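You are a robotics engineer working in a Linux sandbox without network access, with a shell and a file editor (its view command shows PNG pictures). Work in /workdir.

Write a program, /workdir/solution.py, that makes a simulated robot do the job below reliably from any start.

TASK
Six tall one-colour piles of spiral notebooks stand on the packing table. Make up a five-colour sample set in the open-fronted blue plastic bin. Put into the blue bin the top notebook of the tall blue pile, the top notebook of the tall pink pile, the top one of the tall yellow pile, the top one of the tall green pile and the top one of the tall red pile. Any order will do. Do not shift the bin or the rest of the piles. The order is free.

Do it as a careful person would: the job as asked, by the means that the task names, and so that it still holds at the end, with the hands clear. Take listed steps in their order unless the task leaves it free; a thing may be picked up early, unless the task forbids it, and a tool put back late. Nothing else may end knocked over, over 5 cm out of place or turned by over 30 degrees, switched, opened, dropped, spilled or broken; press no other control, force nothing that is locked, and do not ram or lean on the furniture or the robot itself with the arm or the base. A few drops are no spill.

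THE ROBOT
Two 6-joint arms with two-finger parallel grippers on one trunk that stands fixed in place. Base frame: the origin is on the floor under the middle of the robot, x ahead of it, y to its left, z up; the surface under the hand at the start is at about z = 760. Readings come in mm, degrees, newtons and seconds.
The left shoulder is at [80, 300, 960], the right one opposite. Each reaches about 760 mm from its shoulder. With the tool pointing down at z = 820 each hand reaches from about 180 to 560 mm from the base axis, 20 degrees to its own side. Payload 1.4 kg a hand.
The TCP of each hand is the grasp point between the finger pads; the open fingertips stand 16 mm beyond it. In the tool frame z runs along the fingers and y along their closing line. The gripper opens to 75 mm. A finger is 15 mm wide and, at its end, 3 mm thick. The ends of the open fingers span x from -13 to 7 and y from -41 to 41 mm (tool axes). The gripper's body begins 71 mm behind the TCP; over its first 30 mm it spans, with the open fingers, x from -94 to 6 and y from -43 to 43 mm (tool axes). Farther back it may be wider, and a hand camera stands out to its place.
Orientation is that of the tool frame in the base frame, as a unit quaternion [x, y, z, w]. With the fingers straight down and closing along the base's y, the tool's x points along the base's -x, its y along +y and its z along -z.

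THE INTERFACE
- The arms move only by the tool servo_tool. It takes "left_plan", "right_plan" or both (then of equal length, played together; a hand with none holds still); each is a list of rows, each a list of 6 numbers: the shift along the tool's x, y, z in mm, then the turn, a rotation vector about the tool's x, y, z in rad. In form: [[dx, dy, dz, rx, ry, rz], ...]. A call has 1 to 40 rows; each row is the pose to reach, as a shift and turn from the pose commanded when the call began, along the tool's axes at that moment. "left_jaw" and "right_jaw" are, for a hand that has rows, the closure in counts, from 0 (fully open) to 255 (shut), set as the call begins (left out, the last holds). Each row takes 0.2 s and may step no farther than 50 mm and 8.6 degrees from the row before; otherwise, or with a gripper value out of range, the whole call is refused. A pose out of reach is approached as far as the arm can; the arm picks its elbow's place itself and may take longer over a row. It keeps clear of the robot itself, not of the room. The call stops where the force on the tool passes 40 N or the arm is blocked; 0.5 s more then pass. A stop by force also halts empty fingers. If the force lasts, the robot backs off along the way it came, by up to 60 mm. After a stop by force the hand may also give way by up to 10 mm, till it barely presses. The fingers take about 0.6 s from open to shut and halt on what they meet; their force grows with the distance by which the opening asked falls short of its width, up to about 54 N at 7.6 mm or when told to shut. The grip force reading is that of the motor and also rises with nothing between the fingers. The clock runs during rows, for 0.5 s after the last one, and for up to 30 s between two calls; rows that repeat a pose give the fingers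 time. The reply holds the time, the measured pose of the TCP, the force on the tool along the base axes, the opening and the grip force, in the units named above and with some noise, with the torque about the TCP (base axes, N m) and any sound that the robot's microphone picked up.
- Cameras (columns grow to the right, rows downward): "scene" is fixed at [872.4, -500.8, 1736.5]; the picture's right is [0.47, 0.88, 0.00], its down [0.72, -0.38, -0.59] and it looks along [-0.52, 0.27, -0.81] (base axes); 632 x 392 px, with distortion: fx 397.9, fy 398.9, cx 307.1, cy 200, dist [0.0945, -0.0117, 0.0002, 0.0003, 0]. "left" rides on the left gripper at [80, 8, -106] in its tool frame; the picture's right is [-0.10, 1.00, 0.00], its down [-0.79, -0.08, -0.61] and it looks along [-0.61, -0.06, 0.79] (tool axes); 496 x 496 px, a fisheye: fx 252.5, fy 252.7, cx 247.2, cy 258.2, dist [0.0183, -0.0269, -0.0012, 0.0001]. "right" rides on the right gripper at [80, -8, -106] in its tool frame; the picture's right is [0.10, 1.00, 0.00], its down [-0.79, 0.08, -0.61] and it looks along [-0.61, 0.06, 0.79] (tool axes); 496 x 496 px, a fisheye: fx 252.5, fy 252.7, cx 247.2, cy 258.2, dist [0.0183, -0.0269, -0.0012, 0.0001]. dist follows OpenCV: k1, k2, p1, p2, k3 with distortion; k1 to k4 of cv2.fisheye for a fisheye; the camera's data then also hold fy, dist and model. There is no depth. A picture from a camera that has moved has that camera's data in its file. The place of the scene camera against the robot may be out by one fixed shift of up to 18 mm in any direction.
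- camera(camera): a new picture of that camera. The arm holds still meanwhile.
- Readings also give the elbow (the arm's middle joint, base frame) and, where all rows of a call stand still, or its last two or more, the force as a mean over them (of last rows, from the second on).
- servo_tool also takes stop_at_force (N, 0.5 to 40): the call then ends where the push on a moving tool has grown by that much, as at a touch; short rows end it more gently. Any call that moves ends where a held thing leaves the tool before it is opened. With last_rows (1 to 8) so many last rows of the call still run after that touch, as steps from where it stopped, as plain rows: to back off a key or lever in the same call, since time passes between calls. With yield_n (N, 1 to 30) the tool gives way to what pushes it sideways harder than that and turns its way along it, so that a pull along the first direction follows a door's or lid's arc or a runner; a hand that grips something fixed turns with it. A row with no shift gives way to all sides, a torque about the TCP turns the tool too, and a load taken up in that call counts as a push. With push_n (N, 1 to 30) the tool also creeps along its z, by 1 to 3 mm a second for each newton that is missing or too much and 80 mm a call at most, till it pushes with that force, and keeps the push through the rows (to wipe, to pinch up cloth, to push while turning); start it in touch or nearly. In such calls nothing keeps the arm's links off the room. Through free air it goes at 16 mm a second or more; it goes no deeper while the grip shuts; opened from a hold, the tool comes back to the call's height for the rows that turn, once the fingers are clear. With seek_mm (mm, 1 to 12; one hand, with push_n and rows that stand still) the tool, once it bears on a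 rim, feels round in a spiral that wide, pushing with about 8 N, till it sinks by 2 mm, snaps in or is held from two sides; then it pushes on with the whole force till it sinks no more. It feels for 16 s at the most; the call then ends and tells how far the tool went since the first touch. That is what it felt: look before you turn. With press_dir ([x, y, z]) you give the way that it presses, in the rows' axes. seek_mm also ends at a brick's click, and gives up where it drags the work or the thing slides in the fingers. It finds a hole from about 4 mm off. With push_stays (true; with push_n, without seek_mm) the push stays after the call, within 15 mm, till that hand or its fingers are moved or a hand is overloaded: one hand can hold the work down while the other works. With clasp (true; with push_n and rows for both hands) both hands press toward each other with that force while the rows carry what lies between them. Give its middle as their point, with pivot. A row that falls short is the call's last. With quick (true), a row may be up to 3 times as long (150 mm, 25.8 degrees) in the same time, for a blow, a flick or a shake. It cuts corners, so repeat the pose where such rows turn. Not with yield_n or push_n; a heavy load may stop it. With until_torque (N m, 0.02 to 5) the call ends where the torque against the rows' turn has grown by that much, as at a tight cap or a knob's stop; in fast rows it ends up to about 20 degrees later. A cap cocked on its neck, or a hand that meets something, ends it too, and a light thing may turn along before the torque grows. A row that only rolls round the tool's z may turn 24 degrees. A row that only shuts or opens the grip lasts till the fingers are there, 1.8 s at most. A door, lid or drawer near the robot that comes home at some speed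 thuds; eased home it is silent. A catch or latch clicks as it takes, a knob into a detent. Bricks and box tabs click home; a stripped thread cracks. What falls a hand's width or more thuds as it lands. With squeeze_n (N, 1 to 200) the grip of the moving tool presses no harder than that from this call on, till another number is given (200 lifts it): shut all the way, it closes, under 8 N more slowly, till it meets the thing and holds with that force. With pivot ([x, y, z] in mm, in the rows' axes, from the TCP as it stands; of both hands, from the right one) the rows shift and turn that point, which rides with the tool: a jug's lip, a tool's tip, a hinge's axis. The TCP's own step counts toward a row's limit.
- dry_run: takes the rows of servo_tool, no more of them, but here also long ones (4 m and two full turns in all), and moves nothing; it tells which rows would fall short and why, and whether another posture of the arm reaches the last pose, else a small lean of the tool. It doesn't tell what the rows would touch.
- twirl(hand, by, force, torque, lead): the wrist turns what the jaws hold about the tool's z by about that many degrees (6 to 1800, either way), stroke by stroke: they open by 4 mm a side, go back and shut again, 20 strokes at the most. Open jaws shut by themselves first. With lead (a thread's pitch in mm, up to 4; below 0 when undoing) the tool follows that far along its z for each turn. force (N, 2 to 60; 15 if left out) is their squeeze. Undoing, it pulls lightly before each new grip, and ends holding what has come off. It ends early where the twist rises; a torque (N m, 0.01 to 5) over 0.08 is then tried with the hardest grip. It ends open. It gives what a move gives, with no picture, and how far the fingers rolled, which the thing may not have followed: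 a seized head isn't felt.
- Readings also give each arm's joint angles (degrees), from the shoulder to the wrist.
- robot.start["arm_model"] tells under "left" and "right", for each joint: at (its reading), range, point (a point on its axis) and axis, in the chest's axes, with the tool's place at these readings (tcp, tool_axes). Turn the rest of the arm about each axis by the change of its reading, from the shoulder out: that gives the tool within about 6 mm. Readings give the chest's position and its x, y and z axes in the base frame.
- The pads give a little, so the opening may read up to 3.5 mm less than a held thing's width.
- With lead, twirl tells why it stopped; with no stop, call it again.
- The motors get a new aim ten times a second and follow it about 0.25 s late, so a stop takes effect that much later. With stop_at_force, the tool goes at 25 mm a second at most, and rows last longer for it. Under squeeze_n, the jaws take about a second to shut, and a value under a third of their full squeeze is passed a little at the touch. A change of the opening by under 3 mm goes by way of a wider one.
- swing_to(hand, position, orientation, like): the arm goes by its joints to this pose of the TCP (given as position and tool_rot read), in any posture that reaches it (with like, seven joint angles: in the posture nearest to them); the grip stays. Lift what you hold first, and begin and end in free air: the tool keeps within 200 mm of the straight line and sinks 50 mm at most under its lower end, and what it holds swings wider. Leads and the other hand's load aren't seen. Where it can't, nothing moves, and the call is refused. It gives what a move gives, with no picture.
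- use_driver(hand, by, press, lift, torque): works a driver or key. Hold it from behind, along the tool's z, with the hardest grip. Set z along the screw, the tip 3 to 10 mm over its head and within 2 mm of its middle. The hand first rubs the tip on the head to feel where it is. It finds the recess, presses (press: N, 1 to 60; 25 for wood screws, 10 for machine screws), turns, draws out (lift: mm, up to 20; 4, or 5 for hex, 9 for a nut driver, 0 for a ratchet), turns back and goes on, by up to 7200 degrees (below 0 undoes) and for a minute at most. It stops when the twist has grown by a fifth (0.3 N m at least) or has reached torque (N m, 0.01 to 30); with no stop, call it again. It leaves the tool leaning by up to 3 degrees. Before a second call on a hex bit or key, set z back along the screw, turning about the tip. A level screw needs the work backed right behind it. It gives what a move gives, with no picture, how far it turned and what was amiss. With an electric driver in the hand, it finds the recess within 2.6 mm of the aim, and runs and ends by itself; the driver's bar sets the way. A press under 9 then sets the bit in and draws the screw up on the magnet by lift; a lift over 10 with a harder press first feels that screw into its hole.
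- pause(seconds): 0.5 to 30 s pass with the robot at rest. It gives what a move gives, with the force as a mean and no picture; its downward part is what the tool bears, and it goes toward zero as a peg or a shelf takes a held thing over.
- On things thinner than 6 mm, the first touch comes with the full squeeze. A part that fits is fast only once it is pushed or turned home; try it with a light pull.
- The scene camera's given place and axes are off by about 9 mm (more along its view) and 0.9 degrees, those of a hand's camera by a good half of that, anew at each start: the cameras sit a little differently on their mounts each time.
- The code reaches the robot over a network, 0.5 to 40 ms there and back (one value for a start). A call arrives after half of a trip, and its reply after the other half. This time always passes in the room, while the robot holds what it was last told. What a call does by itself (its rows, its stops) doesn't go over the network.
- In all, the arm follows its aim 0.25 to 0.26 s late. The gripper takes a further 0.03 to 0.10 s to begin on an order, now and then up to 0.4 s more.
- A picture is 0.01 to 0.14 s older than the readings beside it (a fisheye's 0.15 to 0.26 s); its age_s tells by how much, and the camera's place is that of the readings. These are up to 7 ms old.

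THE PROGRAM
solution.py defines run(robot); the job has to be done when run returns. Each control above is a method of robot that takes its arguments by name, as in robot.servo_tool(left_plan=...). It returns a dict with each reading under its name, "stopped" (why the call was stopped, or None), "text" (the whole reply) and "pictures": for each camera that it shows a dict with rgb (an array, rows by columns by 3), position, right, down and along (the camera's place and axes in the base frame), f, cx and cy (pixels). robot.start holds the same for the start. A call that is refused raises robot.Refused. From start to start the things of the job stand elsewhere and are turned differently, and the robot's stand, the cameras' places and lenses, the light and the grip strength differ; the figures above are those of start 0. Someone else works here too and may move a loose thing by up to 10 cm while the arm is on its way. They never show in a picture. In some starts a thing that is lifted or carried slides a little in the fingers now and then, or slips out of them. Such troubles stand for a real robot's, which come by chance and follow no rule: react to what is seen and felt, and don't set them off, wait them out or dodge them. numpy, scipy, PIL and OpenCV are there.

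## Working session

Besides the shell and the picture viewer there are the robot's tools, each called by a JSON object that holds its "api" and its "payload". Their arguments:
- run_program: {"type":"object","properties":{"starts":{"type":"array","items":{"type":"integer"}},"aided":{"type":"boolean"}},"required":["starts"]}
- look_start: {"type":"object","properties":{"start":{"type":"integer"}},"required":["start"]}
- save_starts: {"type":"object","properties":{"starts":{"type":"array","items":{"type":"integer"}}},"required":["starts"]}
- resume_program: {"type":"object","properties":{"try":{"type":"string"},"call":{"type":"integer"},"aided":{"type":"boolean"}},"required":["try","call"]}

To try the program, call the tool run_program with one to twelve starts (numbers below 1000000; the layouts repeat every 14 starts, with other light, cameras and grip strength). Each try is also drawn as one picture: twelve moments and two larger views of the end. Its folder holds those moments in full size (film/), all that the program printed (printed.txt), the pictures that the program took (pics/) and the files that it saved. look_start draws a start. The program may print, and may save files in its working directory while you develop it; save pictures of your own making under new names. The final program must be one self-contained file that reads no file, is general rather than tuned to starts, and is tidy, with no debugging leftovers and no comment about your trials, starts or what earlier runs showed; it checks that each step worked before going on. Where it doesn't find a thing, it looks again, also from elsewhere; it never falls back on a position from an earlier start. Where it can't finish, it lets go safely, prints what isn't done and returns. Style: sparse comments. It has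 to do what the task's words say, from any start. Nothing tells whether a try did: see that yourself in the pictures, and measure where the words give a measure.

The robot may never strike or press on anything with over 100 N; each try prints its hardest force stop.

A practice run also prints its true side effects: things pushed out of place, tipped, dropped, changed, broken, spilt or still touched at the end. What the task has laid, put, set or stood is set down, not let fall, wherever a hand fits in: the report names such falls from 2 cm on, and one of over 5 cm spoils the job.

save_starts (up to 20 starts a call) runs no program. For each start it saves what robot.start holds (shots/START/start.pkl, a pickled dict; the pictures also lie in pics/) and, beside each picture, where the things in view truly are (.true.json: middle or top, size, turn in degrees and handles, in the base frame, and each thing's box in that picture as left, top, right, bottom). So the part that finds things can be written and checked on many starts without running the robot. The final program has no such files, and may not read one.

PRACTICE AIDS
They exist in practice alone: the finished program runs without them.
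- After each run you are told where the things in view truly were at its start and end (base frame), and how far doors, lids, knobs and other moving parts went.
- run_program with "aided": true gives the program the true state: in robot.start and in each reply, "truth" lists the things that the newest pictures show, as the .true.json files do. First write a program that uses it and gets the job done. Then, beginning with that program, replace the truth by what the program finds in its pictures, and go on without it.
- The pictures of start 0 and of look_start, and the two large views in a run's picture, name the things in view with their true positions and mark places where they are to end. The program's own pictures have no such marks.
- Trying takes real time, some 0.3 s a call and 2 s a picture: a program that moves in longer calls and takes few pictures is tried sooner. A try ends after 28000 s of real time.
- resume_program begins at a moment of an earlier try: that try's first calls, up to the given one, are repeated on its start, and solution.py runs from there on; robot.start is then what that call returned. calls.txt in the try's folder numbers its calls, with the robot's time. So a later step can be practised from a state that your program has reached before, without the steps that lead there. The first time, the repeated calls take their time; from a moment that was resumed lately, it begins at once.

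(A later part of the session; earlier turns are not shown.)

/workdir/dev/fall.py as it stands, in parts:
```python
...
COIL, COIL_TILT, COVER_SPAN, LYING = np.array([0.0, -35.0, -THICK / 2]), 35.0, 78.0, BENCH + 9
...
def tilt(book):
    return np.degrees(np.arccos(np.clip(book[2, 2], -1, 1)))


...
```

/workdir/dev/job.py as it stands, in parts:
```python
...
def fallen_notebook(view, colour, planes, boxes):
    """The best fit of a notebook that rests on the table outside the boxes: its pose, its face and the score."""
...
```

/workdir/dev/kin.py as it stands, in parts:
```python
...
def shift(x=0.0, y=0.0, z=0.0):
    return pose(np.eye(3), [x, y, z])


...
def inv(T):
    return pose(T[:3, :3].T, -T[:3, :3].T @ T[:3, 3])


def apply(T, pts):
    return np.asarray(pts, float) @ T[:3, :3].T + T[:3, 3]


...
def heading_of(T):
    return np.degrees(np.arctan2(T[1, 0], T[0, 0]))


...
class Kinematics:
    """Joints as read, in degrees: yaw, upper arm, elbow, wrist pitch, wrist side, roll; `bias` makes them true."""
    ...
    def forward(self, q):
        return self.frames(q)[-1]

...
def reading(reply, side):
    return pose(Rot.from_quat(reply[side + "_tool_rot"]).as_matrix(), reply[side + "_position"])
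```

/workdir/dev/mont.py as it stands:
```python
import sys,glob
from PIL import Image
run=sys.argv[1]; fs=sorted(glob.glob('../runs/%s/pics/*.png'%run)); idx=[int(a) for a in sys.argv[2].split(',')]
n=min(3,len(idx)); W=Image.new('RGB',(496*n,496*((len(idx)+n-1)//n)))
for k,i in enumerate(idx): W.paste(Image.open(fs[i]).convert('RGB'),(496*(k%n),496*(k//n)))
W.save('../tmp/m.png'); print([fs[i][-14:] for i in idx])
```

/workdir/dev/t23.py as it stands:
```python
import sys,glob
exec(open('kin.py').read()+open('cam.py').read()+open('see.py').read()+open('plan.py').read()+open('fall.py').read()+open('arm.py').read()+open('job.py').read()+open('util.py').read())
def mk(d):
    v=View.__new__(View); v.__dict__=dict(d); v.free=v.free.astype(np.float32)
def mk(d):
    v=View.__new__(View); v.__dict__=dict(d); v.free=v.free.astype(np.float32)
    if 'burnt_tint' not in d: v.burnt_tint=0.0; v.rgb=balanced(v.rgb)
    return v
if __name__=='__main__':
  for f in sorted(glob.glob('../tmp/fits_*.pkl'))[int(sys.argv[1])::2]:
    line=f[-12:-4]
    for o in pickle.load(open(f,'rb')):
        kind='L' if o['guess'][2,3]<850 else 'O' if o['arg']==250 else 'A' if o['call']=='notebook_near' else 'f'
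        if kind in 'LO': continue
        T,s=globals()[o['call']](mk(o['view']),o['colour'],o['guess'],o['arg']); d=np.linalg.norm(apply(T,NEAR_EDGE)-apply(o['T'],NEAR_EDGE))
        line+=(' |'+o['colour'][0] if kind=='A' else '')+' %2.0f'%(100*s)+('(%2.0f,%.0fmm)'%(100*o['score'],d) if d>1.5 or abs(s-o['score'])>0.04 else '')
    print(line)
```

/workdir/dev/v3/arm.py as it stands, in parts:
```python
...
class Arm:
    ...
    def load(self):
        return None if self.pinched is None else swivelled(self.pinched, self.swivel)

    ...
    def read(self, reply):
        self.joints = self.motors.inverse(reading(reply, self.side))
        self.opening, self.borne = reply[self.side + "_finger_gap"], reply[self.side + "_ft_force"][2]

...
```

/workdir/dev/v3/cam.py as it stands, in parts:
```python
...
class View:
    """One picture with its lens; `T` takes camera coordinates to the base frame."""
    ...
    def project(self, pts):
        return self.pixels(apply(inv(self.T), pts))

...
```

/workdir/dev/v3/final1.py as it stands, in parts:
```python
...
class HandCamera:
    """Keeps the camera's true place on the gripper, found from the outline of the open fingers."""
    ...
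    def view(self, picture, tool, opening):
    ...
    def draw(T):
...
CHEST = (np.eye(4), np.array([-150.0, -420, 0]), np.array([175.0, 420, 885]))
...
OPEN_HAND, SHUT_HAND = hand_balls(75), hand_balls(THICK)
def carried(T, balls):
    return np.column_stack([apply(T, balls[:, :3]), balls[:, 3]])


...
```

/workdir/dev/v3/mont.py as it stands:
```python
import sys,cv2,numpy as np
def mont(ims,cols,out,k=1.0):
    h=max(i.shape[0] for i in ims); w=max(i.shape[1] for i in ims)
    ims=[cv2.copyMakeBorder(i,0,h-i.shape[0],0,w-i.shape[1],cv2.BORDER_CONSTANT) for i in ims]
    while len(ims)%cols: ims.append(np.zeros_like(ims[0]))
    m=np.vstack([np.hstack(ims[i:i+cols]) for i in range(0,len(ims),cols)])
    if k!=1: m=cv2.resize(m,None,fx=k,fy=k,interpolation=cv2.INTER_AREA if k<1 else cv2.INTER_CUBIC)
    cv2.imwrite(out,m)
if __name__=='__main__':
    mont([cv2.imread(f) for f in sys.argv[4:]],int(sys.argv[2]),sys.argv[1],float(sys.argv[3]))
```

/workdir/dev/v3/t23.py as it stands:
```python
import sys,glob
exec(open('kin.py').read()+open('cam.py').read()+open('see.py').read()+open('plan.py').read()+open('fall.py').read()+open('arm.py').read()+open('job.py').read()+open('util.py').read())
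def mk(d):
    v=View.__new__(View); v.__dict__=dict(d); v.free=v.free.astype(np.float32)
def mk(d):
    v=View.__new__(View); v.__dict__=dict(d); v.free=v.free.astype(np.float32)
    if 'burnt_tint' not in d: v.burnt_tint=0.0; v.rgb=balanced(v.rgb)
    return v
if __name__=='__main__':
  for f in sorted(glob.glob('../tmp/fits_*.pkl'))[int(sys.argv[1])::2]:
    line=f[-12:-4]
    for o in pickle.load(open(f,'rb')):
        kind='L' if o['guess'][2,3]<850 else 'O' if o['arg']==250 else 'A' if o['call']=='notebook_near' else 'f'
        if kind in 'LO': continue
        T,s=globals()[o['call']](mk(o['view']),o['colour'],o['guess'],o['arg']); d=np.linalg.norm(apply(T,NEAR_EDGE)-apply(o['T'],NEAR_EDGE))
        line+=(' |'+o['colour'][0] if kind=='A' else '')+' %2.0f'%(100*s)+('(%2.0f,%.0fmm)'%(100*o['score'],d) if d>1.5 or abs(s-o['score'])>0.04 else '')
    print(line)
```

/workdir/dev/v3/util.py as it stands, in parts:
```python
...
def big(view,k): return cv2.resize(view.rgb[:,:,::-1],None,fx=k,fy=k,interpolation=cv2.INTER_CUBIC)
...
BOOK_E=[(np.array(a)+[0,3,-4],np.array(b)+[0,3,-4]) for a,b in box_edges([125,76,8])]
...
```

View /workdir/tmp/m.png

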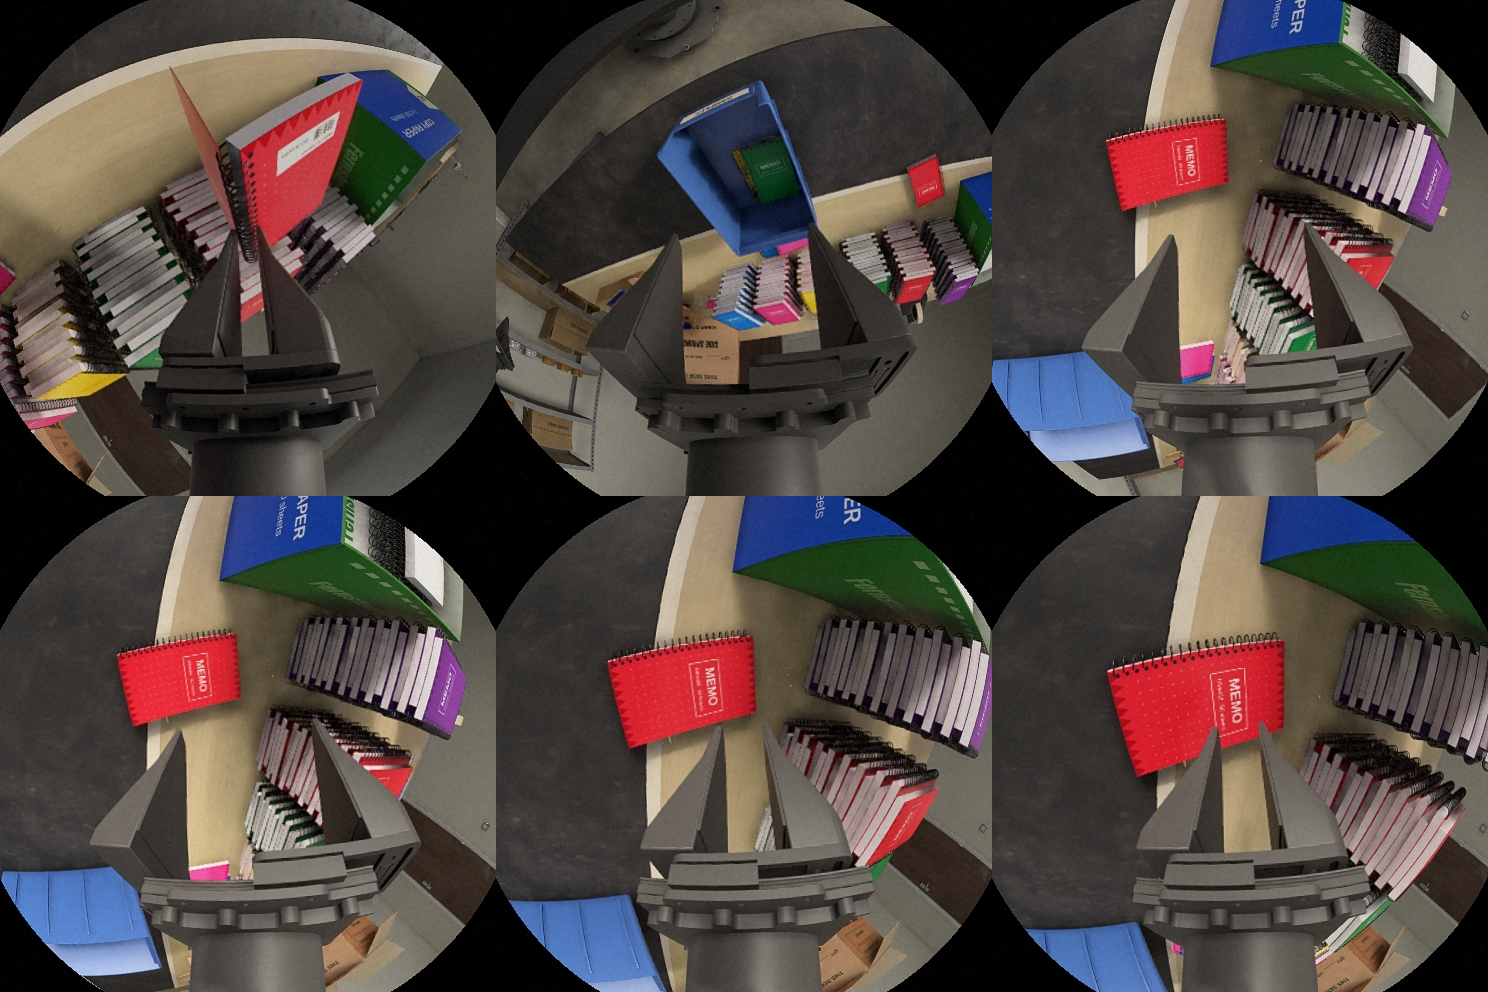

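```bash
cd /workdir/dev; sed -n 1,330p see.py | grep -v "^$" | sed -n 1,300p
```

```text
def sample(image, uv):
    flat = uv.reshape(-1, uv.shape[-2], 2).astype(np.float32)
    return cv2.remap(image, flat, None, cv2.INTER_LINEAR).reshape(uv.shape[:-1] + image.shape[2:])
def blur(image, sigma):
    return cv2.GaussianBlur(image.astype(np.float32), (0, 0), sigma)
def masked_blur(image, mask, sigma):
    return blur(image * mask, sigma) / np.maximum(blur(mask, sigma), 1e-3)
def sharpened(image):
    return image.astype(np.float32) - blur(image, 4)
def gradients(image):
    return cv2.Sobel(image, -1, 1, 0) / 8, cv2.Sobel(image, -1, 0, 1) / 8
def off_hue(rgb, hue):
    """The degrees by which colours miss this hue, and their strength."""
    r, g, b = np.moveaxis(rgb, -1, 0)
    u, v = r - (g + b) / 2, 0.866 * (g - b)
    return np.abs((np.degrees(np.arctan2(v, u)) - hue + 180) % 360 - 180), np.hypot(u, v)
def tint(view, hue, core, rim):
    """How strongly each pixel shows this hue: fully within `core` degrees, not at all past `rim`."""
    rgb = blur(view.rgb, 0.5)
    off, strength = off_hue(rgb, hue)
    if view.burnt_tint:
        burnt = np.clip((np.median(rgb, -1) - 238) / 12, 0, 1) * np.minimum(strength / 15, 1)
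        strength = np.maximum(strength, view.burnt_tint * burnt)
    return (strength * np.clip((rim - off) / (rim - core), 0, 1)).astype(np.float32)
def along_lines(lines, spacing):
    points, directions = [], []
    for a, b in np.array(lines, float):
        n = max(2, int(np.linalg.norm(b - a) / spacing))
        points.append(a + (b - a) * ((np.arange(n) + 0.5) / n)[:, None])
        directions.append(np.tile(unit(b - a), (n, 1)))
    return np.vstack(points), np.vstack(directions)
def with_normals(view, T, points, directions):
    """Pixels and image normals of edge points; T takes them to camera coordinates."""
    uv = view.pixels(apply(T, points))
    t = view.pixels(apply(T, points + directions)) - uv
    return uv, t[:, ::-1] * [1, -1] / np.maximum(np.linalg.norm(t, axis=1, keepdims=True), 1e-9)
def flow(view, T, points):
    """Pixel motion of points for each mm and degree that their frame T moves."""
    base = view.pixels(apply(T, points))
    steps = np.diag([1, 1, 1] + [np.radians(1)] * 3) * 0.1
    return np.stack([(view.pixels(apply(T @ from_six(s), points)) - base) * 10 for s in steps], -1)
def moved(T, step):
    return T @ from_six(np.r_[step[:3], np.radians(step[3:])])
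def offset(A, B):
    d = six(inv(A) @ B)
    return np.r_[d[:3], np.degrees(d[3:])]
def solve_step(J, residual, weight, drift, spread):
    """One Gauss-Newton step with a prior; `drift` is how far the pose has left the prior."""
    stiff = 1 / np.square(spread)
    H = (J.T * weight) @ J + np.diag(stiff)
    return np.linalg.solve(H, (J.T * weight) @ residual - stiff * drift)
def misfit(seen, drawn, use, gain, tolerance):
    """The drawn image's slope, its error and a weight that falls for outliers, at the pixels in use."""
    slope = np.stack([g[use] for g in gradients(drawn.astype(np.float32))], 1) / gain
    error = (seen - drawn)[use] / gain
    return slope, error, 1 / (1 + (error / tolerance) ** 2)
def nearest_edge(response, uv, normals, reach):
    """Signed distance to the best edge along each normal, and its strength."""
    o = np.arange(-reach, reach + 0.01, 0.25)
    r = response(uv[:, None] + o[:, None] * normals[:, None], normals[:, None])
    j = (r * np.exp(-0.5 * (o / reach) ** 2)).argmax(1)
    return o[j], r[np.arange(len(j)), j] * (np.abs(o[j]) < reach)
class HandCamera:
    """Keeps the camera's true place on the gripper, found from the outline of the open fingers."""
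    OUTER = [(4.7, 40.3, 16), (5.3, 44.6, -11.2), (6.3, 59.9, -51)]
    PAD_NEAR = [(4.3, 37.5, 16), (5.9, 40.6, -56)]
    PAD_FAR = [(-10.1, 37.4, 10.5), (-49.4, 39.8, -34.2)]
    def __init__(self, picture, tool):
        self.given = inv(tool) @ View(picture).T
        self.mount = self.given
        self.edges = []
        lines = np.array([self.OUTER[:2], self.OUTER[1:], self.PAD_NEAR, self.PAD_FAR])
        self.points, self.directions = along_lines(np.r_[lines, lines * [1, -1, 1]], 3.0)
    def response(self, uv, n):
        each = [np.linalg.norm(sample(gx, uv) * n[..., :1] + sample(gy, uv) * n[..., 1:], axis=-1)
                for gx, gy in self.edges]
        return np.mean(np.sqrt(np.minimum(each, 1.0)), 0) ** 2
    def calibrate(self, view):
        self.edges.append(gradients(blur(np.sqrt(view.rgb + 8.0), 1.0)))
        T0 = inv(self.given)
        _, n = with_normals(view, T0, self.points, self.directions)
        grid = np.mgrid[-13.5:14:1.5, -13.5:14:1.5, -30:31:2.0].reshape(3, -1).T
        uv = view.pixels(apply(T0, self.points) + grid[:, None])
        T = shift(*grid[np.sqrt(self.response(uv, n[None])).mean(1).argmax()]) @ T0
        for reach in (4, 3, 2, 2, 2, 2):
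            uv, n = with_normals(view, T, self.points, self.directions)
            miss, strength = nearest_edge(self.response, uv, n, reach)
            weight = np.minimum(strength / 0.3, 1) ** 2 / (1 + (miss / 0.8) ** 2)
            J = np.einsum("ni,nij->nj", n, flow(view, T, self.points))
            T = moved(T, solve_step(J, miss, weight, offset(T0, T), [8, 8, 8, 0.3, 0.3, 0.3]))
        self.mount = inv(T)
    def view(self, picture, tool, opening):
        view = View(picture)
        if opening > 74 and len(self.edges) < 5:
            self.calibrate(view)
        view.T = tool @ self.mount
        y, seen = opening / 2, inv(self.mount)
        finger = np.array([(5, y - 1, 17), (5, y + 4, 17), (-10, y - 1, 12), (-65, y, -55), (7, y + 28, -58),
                           (7, y, -64), (-20, y + 28, -101)])
        body = np.array([(7, s * 62, z) for s in (-1, 1) for z in (-62, -85, -125)] + [(7, 0, -62), (0, 0, -150)])
        pinched = np.array([(30, 6, 0), (30, -6, 0), (-70, 6, 0), (-70, -6, 0), (70, 9, 135), (70, -9, 135)])
        hidden = np.zeros(view.rgb.shape[:2], np.uint8)
        for part in [finger, finger * [1, -1, 1], body] + [pinched] * (opening < 2 * THICK):
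            cv2.fillConvexPoly(hidden, cv2.convexHull(view.pixels(apply(seen, part)).astype(np.int32)), 1)
        rows, columns = np.indices(hidden.shape)
        hidden[np.hypot(columns - view.c[0], rows - view.c[1]) > 1.07 * view.f[0]] = 1
        view.free = 1.0 - cv2.dilate(hidden, np.ones((5, 5), np.uint8)).astype(np.float32)
        return view
# A notebook's frame: x from the label end to the far end, y away from the spiral, origin on the cover.
BOOK_LOW, BOOK_HIGH = np.array([-62.5, -35.0, -8.0]), np.array([62.5, 41.0, 0.0])
LENGTH, THICK = 125.0, 8.0
HUES = {"blue": (196, 16, 26), "pink": (325, 17, 26), "yellow": (53, 9, 20), "green": (134, 18, 45),
        "red": (5, 14, 22)}
DARK_HUES = {"blue": 209, "pink": 334, "yellow": 50, "green": 140, "red": 0, "purple": 290}
def cover_colour(view, book):
    """Names a cover's colour by its darkest spots, whose hue glare does not shift."""
    uv = view.project(apply(book, np.mgrid[-59:60:2.0, -24:38:2.0, 0:1].reshape(3, -1).T))[None]
    spots = sample(view.rgb, uv)[sample(view.free, uv) > 0.5].astype(float)
    dark = np.median(spots[np.argsort(spots.sum(1))[:len(spots) // 10]], 0)
    return min(DARK_HUES, key=lambda colour: off_hue(dark, DARK_HUES[colour])[0])
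def cover_print(face):
    """The front (1) or back (-1) at 4 px a mm in three layers: the card, the teeth at its ends and the label."""
    card, teeth, label = np.ones((304, 500), np.float32), *np.zeros((2, 304, 500), np.float32)
    def px(x, y):
        return int(round(4 * (x + 62.5))), int(round(4 * (y + 35)))
    for y, end in product(np.arange(-35, 40, 7.6), (-1, 1)):
        cv2.fillConvexPoly(teeth, np.array([px(62.5 * end, y), px(54.5 * end, y + 3.8), px(62.5 * end, y + 7.6)]), 1)
    for x in np.arange(-56.5, 58, 6.27):
        cv2.circle(card, px(x, -30.7), 5, 0.05, -1)
        cv2.line(card, px(x, -30.7), px(x + 1, -35), 0.15, 4)
    if face > 0:
        cv2.rectangle(label, px(-26, -18), px(0, 31), 1, 3)
        cv2.rectangle(label, px(-21.8, -11), px(-13.2, 23.5), 0.5, -1)
        cv2.rectangle(label, px(-7.6, -13), px(-4.6, 25.5), 0.3, -1)
    else:
        cv2.rectangle(label, px(-48.5, -17), px(-30.5, 26), 1.1, -1)
        cv2.rectangle(label, px(-45.5, 8), px(-38.5, 23), 0.6, -1)
    return blur(np.dstack([card, teeth * card, label]), 1.5)
PRINTS, LABELS = {face: cover_print(face) for face in (1, -1)}, {1: (-13, 6), -1: (-38, 5)}
def mixes(colour, face):
    """How much of its hue each layer adds, and how much brighter than the card it is, which holds in glare too."""
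    dark_label = colour == "yellow" and face > 0
    return np.float32([[1, -0.2, -0.2], [0, -1, -0.8]] if dark_label else [[1, -0.2, -0.8], [0, -0.5, 1]])
def fit_notebook(view, colour, guess, spread, scales=(2.0, 1.6, 1.2, 0.8), face=1):
    """Aligns a drawn notebook's outline and print with the picture; gives its pose and the agreement (0 to 1)."""
    camera, (hue, core, rim), (hue_mix, ink_mix) = inv(view.T), HUES[colour], mixes(colour, face)
    corners = np.array([(x, y, 0) for x in (-62.5, 0, 62.5) for y in (-35, 41)])
    uv = view.project(apply(guess, corners))
    zoom = min(1.0, np.ptp(uv, axis=0).max() / 110)
    low = np.maximum(uv.min(0) - 26 * zoom, 0).astype(int)
    high = np.minimum(uv.max(0) + 26 * zoom, view.rgb.shape[1::-1]).astype(int)
    if (high - low).min() < 16 or np.ptp(uv, axis=0).max() > 330:
        return guess, 0.0
    window = np.s_[low[1]:high[1], low[0]:high[0]]
    seen, free = tint(view, hue, core + 7, rim + 7)[window], view.free[window]
    bright = np.log(view.rgb[window].mean(-1) + 20)
    fine = np.stack(np.meshgrid(*[np.arange(a, b, 0.5) - 0.25 for a, b in zip(low, high)]), -1)
    rays = view.rays(fine).reshape(fine.shape[:2] + (3,)).astype(np.float32)
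    def halve(image):
        return cv2.resize(image.astype(np.float32), seen.shape[::-1], interpolation=cv2.INTER_AREA)
    def draw(T):
        eye = inv(camera @ T).astype(np.float32)
        d = rays @ eye[:3, :3].T + 1e-9
        a, b = (BOOK_LOW - eye[:3, 3]).astype(np.float32) / d, (BOOK_HIGH - eye[:3, 3]).astype(np.float32) / d
        enter, leave = np.minimum(a, b).max(-1), np.maximum(a, b).min(-1)
        hit = (enter < leave) & (enter > 0)
        spot = np.clip(eye[:3, 3] + d * np.where(hit, enter, np.abs(b[..., 2]))[..., None], BOOK_LOW, BOOK_HIGH)
        cover = hit & (spot[..., 2] > -0.01)
        on_print = np.clip(4 * (spot - BOOK_LOW)[..., :2] - 0.5, 0, [499, 303])
        layers = halve(cover[..., None] * sample(PRINTS[face], on_print))
        return layers @ hue_mix, layers, halve(hit), halve(spot)
    def centred(T):
        shade, layers, solid, spot = draw(T)
        pad, match = int(24 * zoom), 0
        whole = cv2.dilate((solid > 0.5).astype(np.uint8), np.ones((3, 3), np.uint8)) * free
        label = (layers[..., 0] > 0.95) * (np.abs(spot[..., :2] - LABELS[face]) < [19, 29]).all(-1) * free
        for image, drawn, mask, share in ((seen, shade, whole, 1.0),
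                                          (sharpened(bright), sharpened(layers @ ink_mix), label, 0.5)):
            wide = np.pad(blur(image, 1.2), pad, mode="edge")
            alike = cv2.matchTemplate(wide, blur(drawn, 1.2), cv2.TM_CCOEFF_NORMED, mask=mask)
            match = match + share * np.where(np.abs(alike) <= 1, alike, 0)
        row, column = np.unravel_index(match.argmax(), match.shape)
        J = flow(view, camera @ T, corners)[..., :3].mean(0)
        return T @ shift(*np.linalg.pinv(J) @ [column - pad, row - pad])
    T = centred(guess) if scales[0] > 1.5 else guess
    past_spiral = (inv(guess) @ view.T)[1, 3] < -35
    for scale in scales:
        sigma = max(0.7, scale * zoom)
        target = blur(seen, np.sqrt(sigma ** 2 - 0.4))
        for _ in range(4):
            shade, layers, solid, spot = draw(T)
            distance = cv2.distanceTransform((solid < 0.5).astype(np.uint8), cv2.DIST_L2, 3)
            use = (distance < 1 + sigma) & (free > 0.5)
            inner = blur((layers[..., 0] > 0.95) * (spot[..., 1] > -26) * free, 1.2) > 0.9
            if inner.sum() < 100:
                return T, 0.0
            outside = (distance > 1.5 * sigma) * free
            behind = np.minimum(masked_blur(seen, outside, 2 * sigma), np.median(seen[shade > 0.5])) * (1 - solid)
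            u, v = spot[..., 0] / 60, spot[..., 1] / 40
            wired = past_spiral * layers[..., 0] * np.clip((-29.5 - spot[..., 1]) / 1.5, 0, 1)
            light = [shade, solid, layers[..., 1], layers[..., 2], shade * u, shade * v]
            if scale < 1.5:
                light += [shade * u * u, shade * u * v, shade * v * v, wired, wired * u]
            light = [blur(k, sigma) for k in light]
            A, rest = np.stack([k[use] for k in light], 1), (target - blur(behind, sigma))[use]
            damping = np.diag(np.r_[1e-3, len(A) * np.array([0.02, 0.004, 0.001]), np.ones(len(light) - 4)])
            gain = np.linalg.solve(A.T @ A + damping, A.T @ rest)
            if gain[0] < 12:
                return T, 0.0
            model = sum(g * k for g, k in zip(gain, light)) + blur(behind, sigma)
            ink, drawn = (masked_blur(k, inner, sigma) - masked_blur(k, inner, 3 * sigma)
                          for k in (bright, blur(layers @ ink_mix, 0.6)))
            contrast = ink[inner].std() / max(drawn[inner].std(), 1e-6) + 1e-9
            tolerance, emphasis = (0.35, 1.5) if scale > 1.5 else (0.15, 2.2)
            misfits = [misfit(target, model, use, gain[0], tolerance),
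                       misfit(ink, contrast * drawn, inner, contrast / emphasis, 0.25 * emphasis)]
            slope, error, weight = map(np.concatenate, zip(*misfits))
            J = -np.einsum("ni,nij->nj", slope, flow(view, camera @ T, np.r_[spot[use], spot[inner]]))
            T = moved(T, 1.3 * solve_step(J, error, weight / (0.3 * sigma) ** 2, offset(guess, T), spread))
    detail = [(k - blur(k, 4 * sigma))[use] for k in (target, model)]
    outline, printed = np.nan_to_num([np.corrcoef(*detail)[0, 1], np.corrcoef(ink[inner], drawn[inner])[0, 1]])
    return T, float((outline + printed) / 2 * min(1.0, 1.3 * (solid * free).sum() / solid.sum()))
def notebook_places(view, colour, plane, radius, headings, count, face=1):
    """The likeliest poses of a cover about the origin of a plane, from the picture laid flat on that plane."""
    step, size = 2.5, int(2 * (radius + 85) / 2.5)
    art = cv2.resize(PRINTS[face] @ mixes(colour, face)[0], (50, 30), interpolation=cv2.INTER_AREA)
    art = blur(np.pad(art, 3), 0.8)
    seen = tint(view, *HUES[colour]) * view.free
    grid = (np.indices((size, size))[::-1].transpose(1, 2, 0) - (size - 1) / 2) * step
    found = []
    for heading in headings:
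        T = plane @ spin(UP, heading)
        flat = blur(sample(seen, view.project(apply(T, np.dstack([grid, 0 * grid[..., 0]])))), 0.8)
        match = cv2.matchTemplate(flat, art, cv2.TM_CCOEFF_NORMED)
        match *= np.clip(cv2.matchTemplate(flat, art, cv2.TM_CCORR) / art.sum() / 70, 0, 1)
        peaks = (match == cv2.dilate(match, np.ones((9, 9), np.uint8))) & (match > 0.3)
        for row, column in np.argwhere(peaks):
            x, y = grid[row, column] + (np.array(art.shape[::-1]) - 1) / 2 * step
            found.append((match[row, column], T @ shift(x, y - 3, 0)))
    best = []
    for score, T in sorted(found, key=lambda f: -f[0]):
        if all(gap(T, other)[0] > 14 or gap(T, other)[1] > 25 for _, other in best):
            best.append((score, T))
            if len(best) == count:
                break
    return best
def end_of_strip(image, corner, inward, stations):
    """The change in colour across the end of a strip, and how rough the strip is short of it."""
    line = corner[:, None] + inward[:, None] * np.array(stations)[:, None]
    beside = 1.5 * inward[:, None, ::-1] * [1, -1]
    change = np.linalg.norm(np.diff(sample(image, np.stack([line - beside, line + beside])), axis=2), axis=-1)
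    return change[..., 0].min(0), change[..., 1:].mean((0, 2))
def edge_on_scores(view, books):
    """How well each pose explains a held notebook, which shows as a long even strip and a stub by the fingers."""
    image = np.log(blur(view.rgb, 0.8) + 12)
    spiral_shows = apply(inv(books[0]), view.T[:3, 3])[1] < 0
    near, far, half = (-38.0, 41.0, 5.0) if spiral_shows else (41.0, -35.0, 4.0)
    droops = np.arange(-21, 21.1, 1.5)
    strips = np.array([[[(-52, near, 0.1 * droop + z), (62.5, near, droop + z)] for z in (-4 - half, -4 + half)]
                       for droop in droops])
    stubs = np.array([[(x, far, z), (x, far + 10 * np.sign(near), z)]
                      for x in np.arange(-66.5, -48) for z in (-6, -4, -2)])
    def contrast(uv, step):
        return np.linalg.norm(sample(image, uv + step) - sample(image, uv - step), axis=-1)
    def strip_score(book):
        start, tip = np.moveaxis(view.project(apply(book, strips)), 2, 0)
        run, across = (tip - start).mean(1), 1.8 * unit(tip[:, 1] - tip[:, 0])[:, None, None]
        rims = start[:, :, None] + (tip - start)[:, :, None] * np.linspace(0, 1, 50)[:, None]
```

```bash
cd /workdir/dev; cat cam.py | grep -v "^$"; cat util.py | head -50; grep "^close" ../runs/045_start159/notes.txt
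```

```text
def balanced(rgb):
    """The picture with its commonest near-grey brought to a slightly warm white, whatever the camera's cast."""
    spots = cv2.GaussianBlur(rgb, (0, 0), 2)[::4, ::4].reshape(-1, 3)
    chroma = np.log(np.vstack([spots[(spots.min(1) > 30) & (spots.max(1) < 235)], np.ones(3)]))
    chroma -= chroma.mean(1, keepdims=True)
    grey = np.zeros(3)
    for _ in range(5):
        grey = np.average(chroma, 0, np.exp(-np.square((chroma - grey) / 0.12).sum(1)))
    gain = np.exp([0.04, 0, -0.07] - grey)
    return np.clip(rgb * gain / gain.min() + 0.5, 0, 255).astype(np.uint8)
class View:
    """One picture with its lens; `T` takes camera coordinates to the base frame."""
    def __init__(self, pic):
        self.rgb = balanced(np.ascontiguousarray(pic["rgb"]))
        u, _, vt = np.linalg.svd(np.c_[pic["right"], pic["down"], pic["along"]])
        self.T = pose(u @ vt, pic["position"])
        self.f = np.array([pic["f"], pic.get("fy", pic["f"])])
        self.c = np.array([pic["cx"], pic["cy"]])
        self.dist = np.array(pic.get("dist", np.zeros(5)), float)
        self.fisheye = pic.get("model") == "fisheye"
        self.free, self.burnt_tint = np.ones(self.rgb.shape[:2], np.float32), 0.0
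        self.K = np.array([[self.f[0], 0, self.c[0]], [0, self.f[1], self.c[1]], [0, 0, 1]])
    def in_glare(self):
        """The same picture, read so that pale and burnt-out colours count as strong ones."""
        twin = copy(self)
        twin.burnt_tint = 90.0
        return twin
    def pixels(self, p):
        """Pixels of points given in camera coordinates."""
        x, y, z = p[..., 0], p[..., 1], p[..., 2]
        k = self.dist
        if self.fisheye:
            r = np.maximum(np.hypot(x, y), 1e-9)
            t = np.arctan2(r, z)
            t2 = np.minimum(t * t, 2.0)
            s = t * (1 + t2 * (k[0] + t2 * (k[1] + t2 * (k[2] + t2 * k[3])))) / r
            return np.stack([x * s, y * s], -1) * self.f + self.c
        x, y = x / np.maximum(z, 1e-3), y / np.maximum(z, 1e-3)
        r2 = np.minimum(x * x + y * y, 2.0)
        s = 1 + r2 * (k[0] + r2 * (k[1] + r2 * k[4]))
        return np.stack([x * s + 2 * k[2] * x * y + k[3] * (r2 + 2 * x * x),
                         y * s + k[2] * (r2 + 2 * y * y) + 2 * k[3] * x * y], -1) * self.f + self.c
    def project(self, pts):
        return self.pixels(apply(inv(self.T), pts))
    def rays(self, uv):
        """Unit rays through pixels, in camera coordinates."""
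        uv = np.asarray(uv, float).reshape(-1, 2)
        if self.fisheye:
            d = (uv - self.c) / self.f
            r = np.maximum(np.linalg.norm(d, axis=1), 1e-9)
            t = np.linspace(0, 1.4, 300)
            k = self.dist
            t = np.interp(r, t * (1 + k[0] * t ** 2 + k[1] * t ** 4 + k[2] * t ** 6 + k[3] * t ** 8), t)
            return np.c_[d * (np.sin(t) / r)[:, None], np.cos(t)]
        d = np.c_[cv2.undistortPoints(uv[:, None], self.K, self.dist)[:, 0], np.ones(len(uv))]
        return d / np.linalg.norm(d, axis=1)[:, None]
    def on_level(self, uv, z):
        d = self.rays(uv) @ self.T[:3, :3].T
        return self.T[:3, 3] + d * ((z - self.T[2, 3]) / np.minimum(d[:, 2], -1e-3))[:, None]
import pickle, json, sys
from mont import mont
np.set_printoptions(precision=1,suppress=True,linewidth=200)
def box_edges(size):
    s=np.array(size)/2; E=[]
    for ax in range(3):
        o=[i for i in range(3) if i!=ax]
        for a in (-1,1):
            for b in (-1,1):
                p=np.zeros(3); p[o[0]]=a*s[o[0]]; p[o[1]]=b*s[o[1]]; q=p.copy(); p[ax]=-s[ax]; q[ax]=s[ax]; E.append((p,q))
    return E
def draw(im,view,T,edges,col,k=1):
    for p,q in edges:
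        uv=(view.project(apply(T,np.linspace(p,q,12)))+0.5)*k-0.5
        cv2.polylines(im,[np.round(np.clip(uv,-1e4,1e4)*16).astype(np.int32)],False,col,1,cv2.LINE_AA,4)
def big(view,k): return cv2.resize(view.rgb[:,:,::-1],None,fx=k,fy=k,interpolation=cv2.INTER_CUBIC)
def truthT(t): return pose(turn(UP,t['yaw']),t['centre'])
def loadpic(f):
    p=json.load(open(f+'.json')); p['rgb']=cv2.imread(f+'.png')[:,:,::-1].copy(); return p
BOOK_E=[(np.array(a)+[0,3,-4],np.array(b)+[0,3,-4]) for a,b in box_edges([125,76,8])]
def BIN_E(): return [(w[i-1],w[i]) for w in bin_walls()[:4] for i in range(4)]
def truth(i):
    th=json.load(open(f'../shots/{i}/pics/000_scene.true.json'))['things']
    b=[t for t in th if t['name']=='parts bin'][0]
    nb=[t for t in th if t['name']=='spiral notebook'][:5]
    B={c:pose(turn(UP,t['yaw']-90),np.array(t['centre'])+[0,0,4]) for c,t in zip(['blue','pink','yellow','red','green'],nb)}
    return B,pose(turn(UP,b['yaw']+90),b['centre'][:2]+[760])
LAY=[0,1,2,3,5,6,7,8,9,10,12,13]
close 0.85 [-0.9  2.9  0.9 -0.1  0.1  0.2]
close 0.82 [-0.7 -1.2  0.7  0.   0.1 -0.1]
close 0.69 [ 1.3  4.8 -0.5  0.6  0.  -0.4]
close 0.61 [ 1.8  1.3 -0.4  0.1  0.4  0.1]
close 0.69 [ 2.  -1.5 -2.3  0.8  0.2  0.3]
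close 0.61 [ 1.6  0.5 -0.1  0.   0.4 -0.1]
close 0.69 [ 1.8  0.6 -2.7  0.5  0.3 -0. ]
close 0.61 [ 2.4  0.7 -0.   0.2  0.2  0. ]
close 0.69 [ 2.  -0.2 -2.2  0.7  0.1  0.1]
close 0.61 [ 1.8 -1.4 -0.4  0.2  0.4  0.2]
```

```bash
cd /workdir/dev; mv mont.py mm.py; cp v3/mont.py mont.py; cat > t112.py <<'E'
__name__='x'; exec(open('t23.py').read())
L=pickle.load(open('../runs/045_start159/log.pkl','rb'))
looks=[r['pictures']['left'] for k,r in L if k=='look' and 'left' in r['pictures']]
import glob
print(len(looks))
cam=None; ims=[]
tool=None
for n,(k,r) in enumerate(L):
    if k=='start': tool=reading(r,'left')
    if k=='look' and 'left' in r['pictures']:
        pic=r['pictures']['left']
        if cam is None: cam=HandCamera(pic,tool); given=cam.given
        T=View(pic).T@inv(given); v=cam.view(pic,T,op if 'op' in globals() else 75)
        if n>150 and len(ims)<3 and np.linalg.norm(T[:2,3]-[610,510])<120 and v.T[2,3]<1010:
            b,f,s=fallen_notebook(v,'red',[(shift(614,505,LYING),150)],[CHEST])
            print(n,T[:3,3],op,f,s,b is not None and (b[:3,3],heading_of(b),tilt(b)))
            if b is None: continue
            im=big(v,3); draw(im,v,b,BOOK_E+[((-26,-18,0),(-26,31,0)),((0,-18,0),(0,31,0)),((-26,-18,0),(0,-18,0)),((-26,31,0),(0,31,0))],(0,255,0),3)
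            u=(v.project(b[:3,3])*3).astype(int); ims.append(im[u[1]-260:u[1]+260,u[0]-300:u[0]+300])
    if k=='move' and r['side']=='left': op=r['left_finger_gap']
cv2.imwrite('../tmp/m.png',np.hstack(ims))
E
python3 t112.py
```

```text
29Traceback (most recent call last):
  File "/workdir/dev/t112.py", line 21, in <module>
    cv2.imwrite('../tmp/m.png',np.hstack(ims))
                               ~~~~~~~~~^^^^^
    return _nx.concatenate(arrs, 1, dtype=dtype, casting=casting)
           ~~~~~~~~~~~~~~~^^^^^^^^^^^^^^^^^^^^^^^^^^^^^^^^^^^^^^^
ValueError: need at least one array to concatenate
```

View /workdir/tmp/m.png

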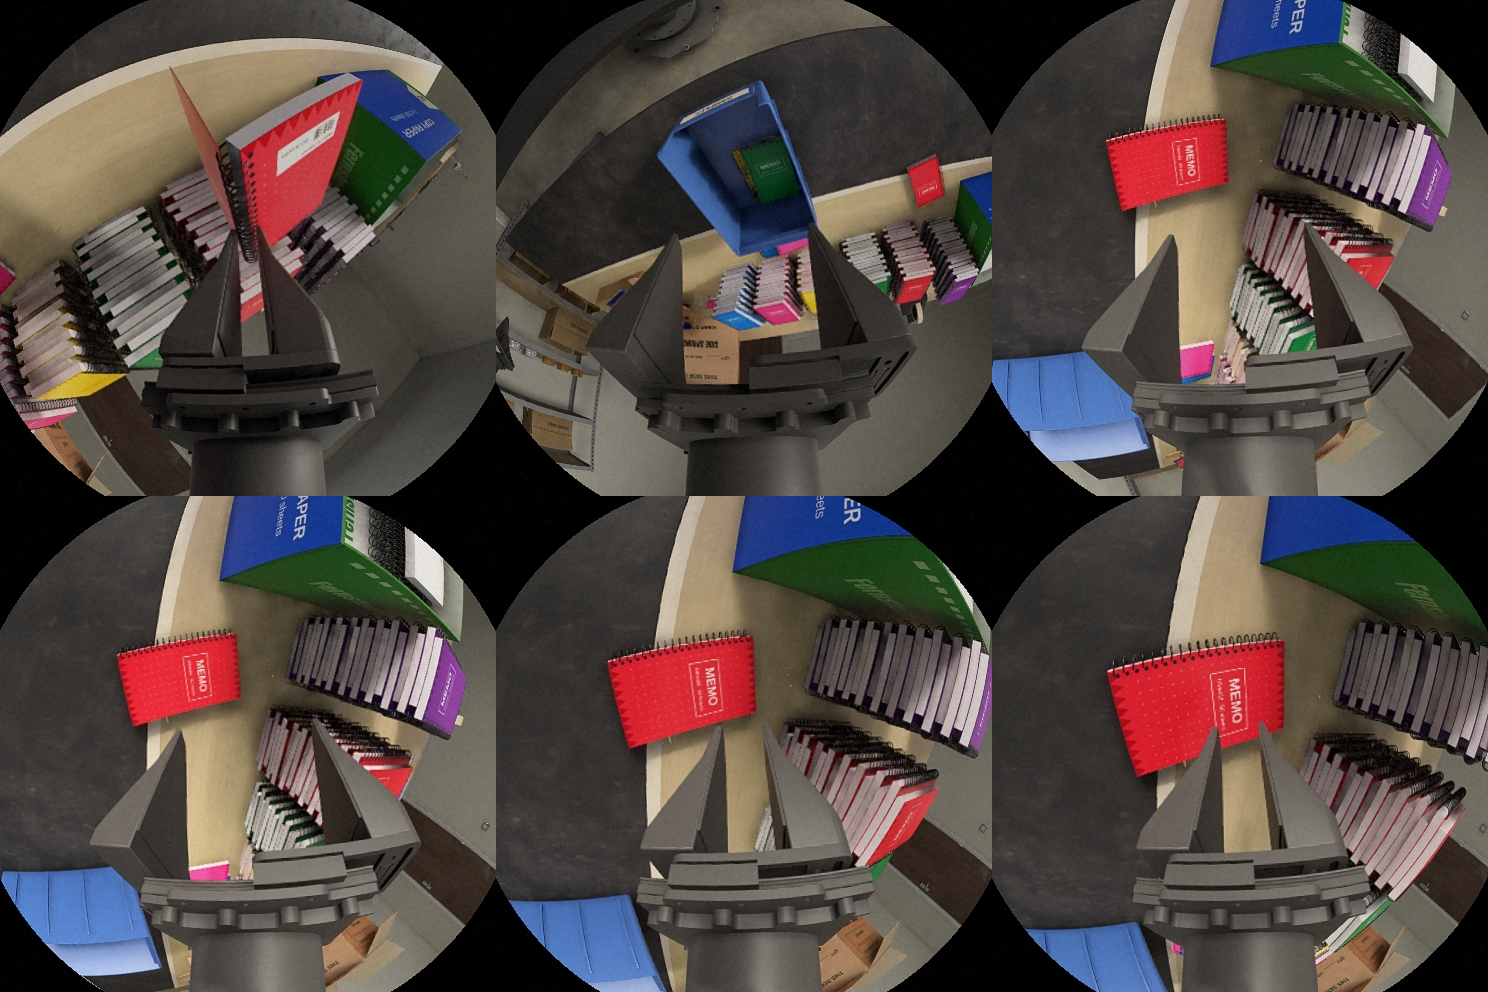

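```bash
cd /workdir/dev; sed -i 's/if n>150 and len(ims)<3 and .*:$/if any(pic is looks[j] for j in (19,20,21)):/' t112.py; sed -i 's/^print(len(looks))/print([j for j,p in enumerate(looks) if p["position"][1]>480])/' t112.py; python3 t112.py
```

```text
[11, 12, 13, 14, 15, 16, 17, 18, 19, 20, 21, 22]
87 [607.3 496.4 825.3] 22.8 1 0.6086024174488389 (array([611.1, 508.5, 776.8]), np.float64(-163.89021058559283), np.float64(6.710290594265148))
91 [609.8 488.4 924.5] 74.9 1 0.7505844174755809 (array([613.2, 509.5, 780.2]), np.float64(-164.13762072412547), np.float64(7.495752164031858))
94 [612.1 490.6 872.4] 22.4 1 0.6931969487472542 (array([612.4, 508.6, 777.9]), np.float64(-164.04494694039283), np.float64(6.7360002478310435))
```

View /workdir/tmp/m.png

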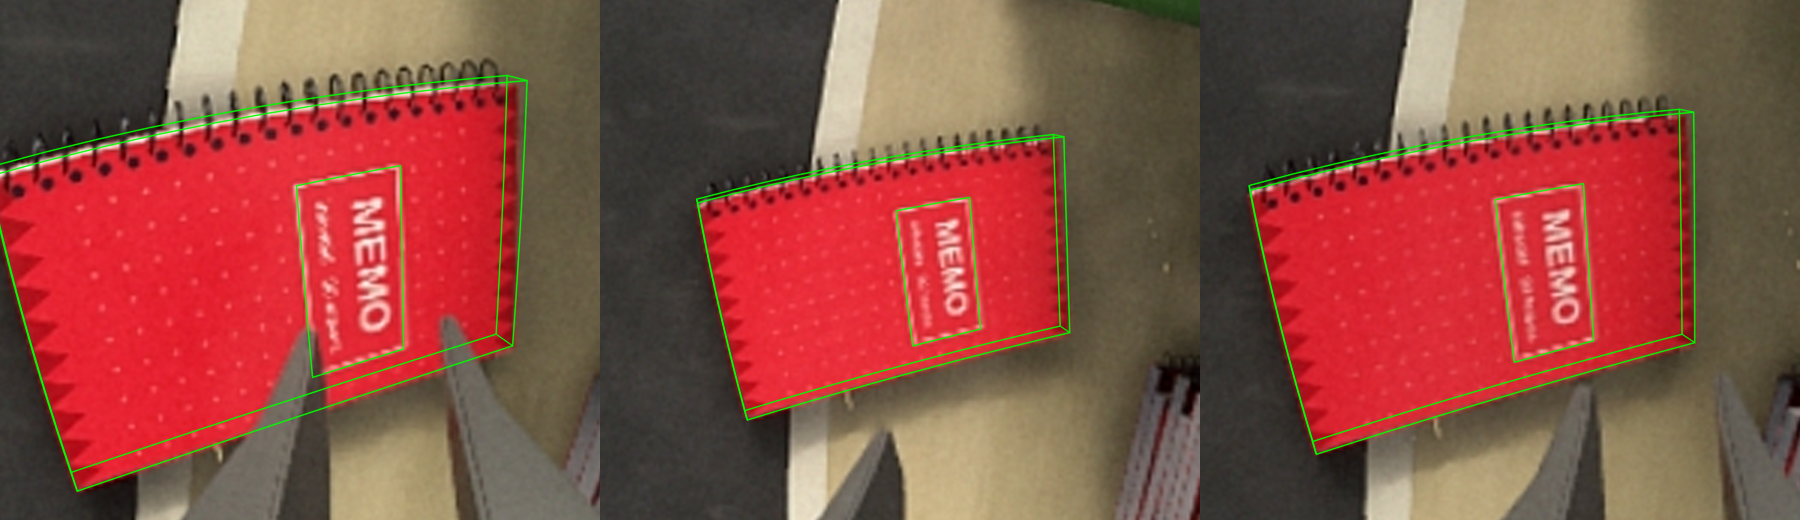

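```bash
cd /workdir/dev; python3 - <<'E'
__name__='x'; exec(open('t23.py').read())
k=Kinematics('left')
for q in [(0,0,82,82),(0,30,48,86),(0,30,40,88),(0,25,46,88),(0,28,42,88)]:
    T=k.forward(np.array(q+(0,0))); print(q,T[:3,3],apply(T,[80,8,-106]),T[:3,2],carried(T,OPEN_HAND)[:,2].min())
import json
for i in (42,43):
  for t in json.load(open(f'../shots/{i}/pics/000_scene.true.json'))['things']:
    if t.get('foot_top_z',[0,0])[1]>900 and 'notebook' not in t['name']: print(t['name'],t['centre'],t['foot_top_z'])
E
```

```text
(0, 0, 82, 82) [ 338.1  300.  1074.5] [ 232.   308.  1154.4] [ 0.3  0.  -1. ] 1060.940787465377
(0, 30, 48, 86) [ 463.   300.  1055.3] [ 356.9  308.  1135.1] [ 0.3  0.  -1. ] 1041.6778092004006
(0, 30, 40, 88) [ 470.8  300.  1089.6] [ 356.9  308.  1158. ] [ 0.4  0.  -0.9] 1076.0916739825377
(0, 25, 46, 88) [ 448.6  300.  1095.8] [ 335.9  308.  1166.1] [ 0.4  0.  -0.9] 1082.2064828010668
(0, 28, 42, 88) [ 462.7  300.  1094.1] [ 348.9  308.  1162.4] [ 0.4  0.  -0.9] 1080.5591318982026
```

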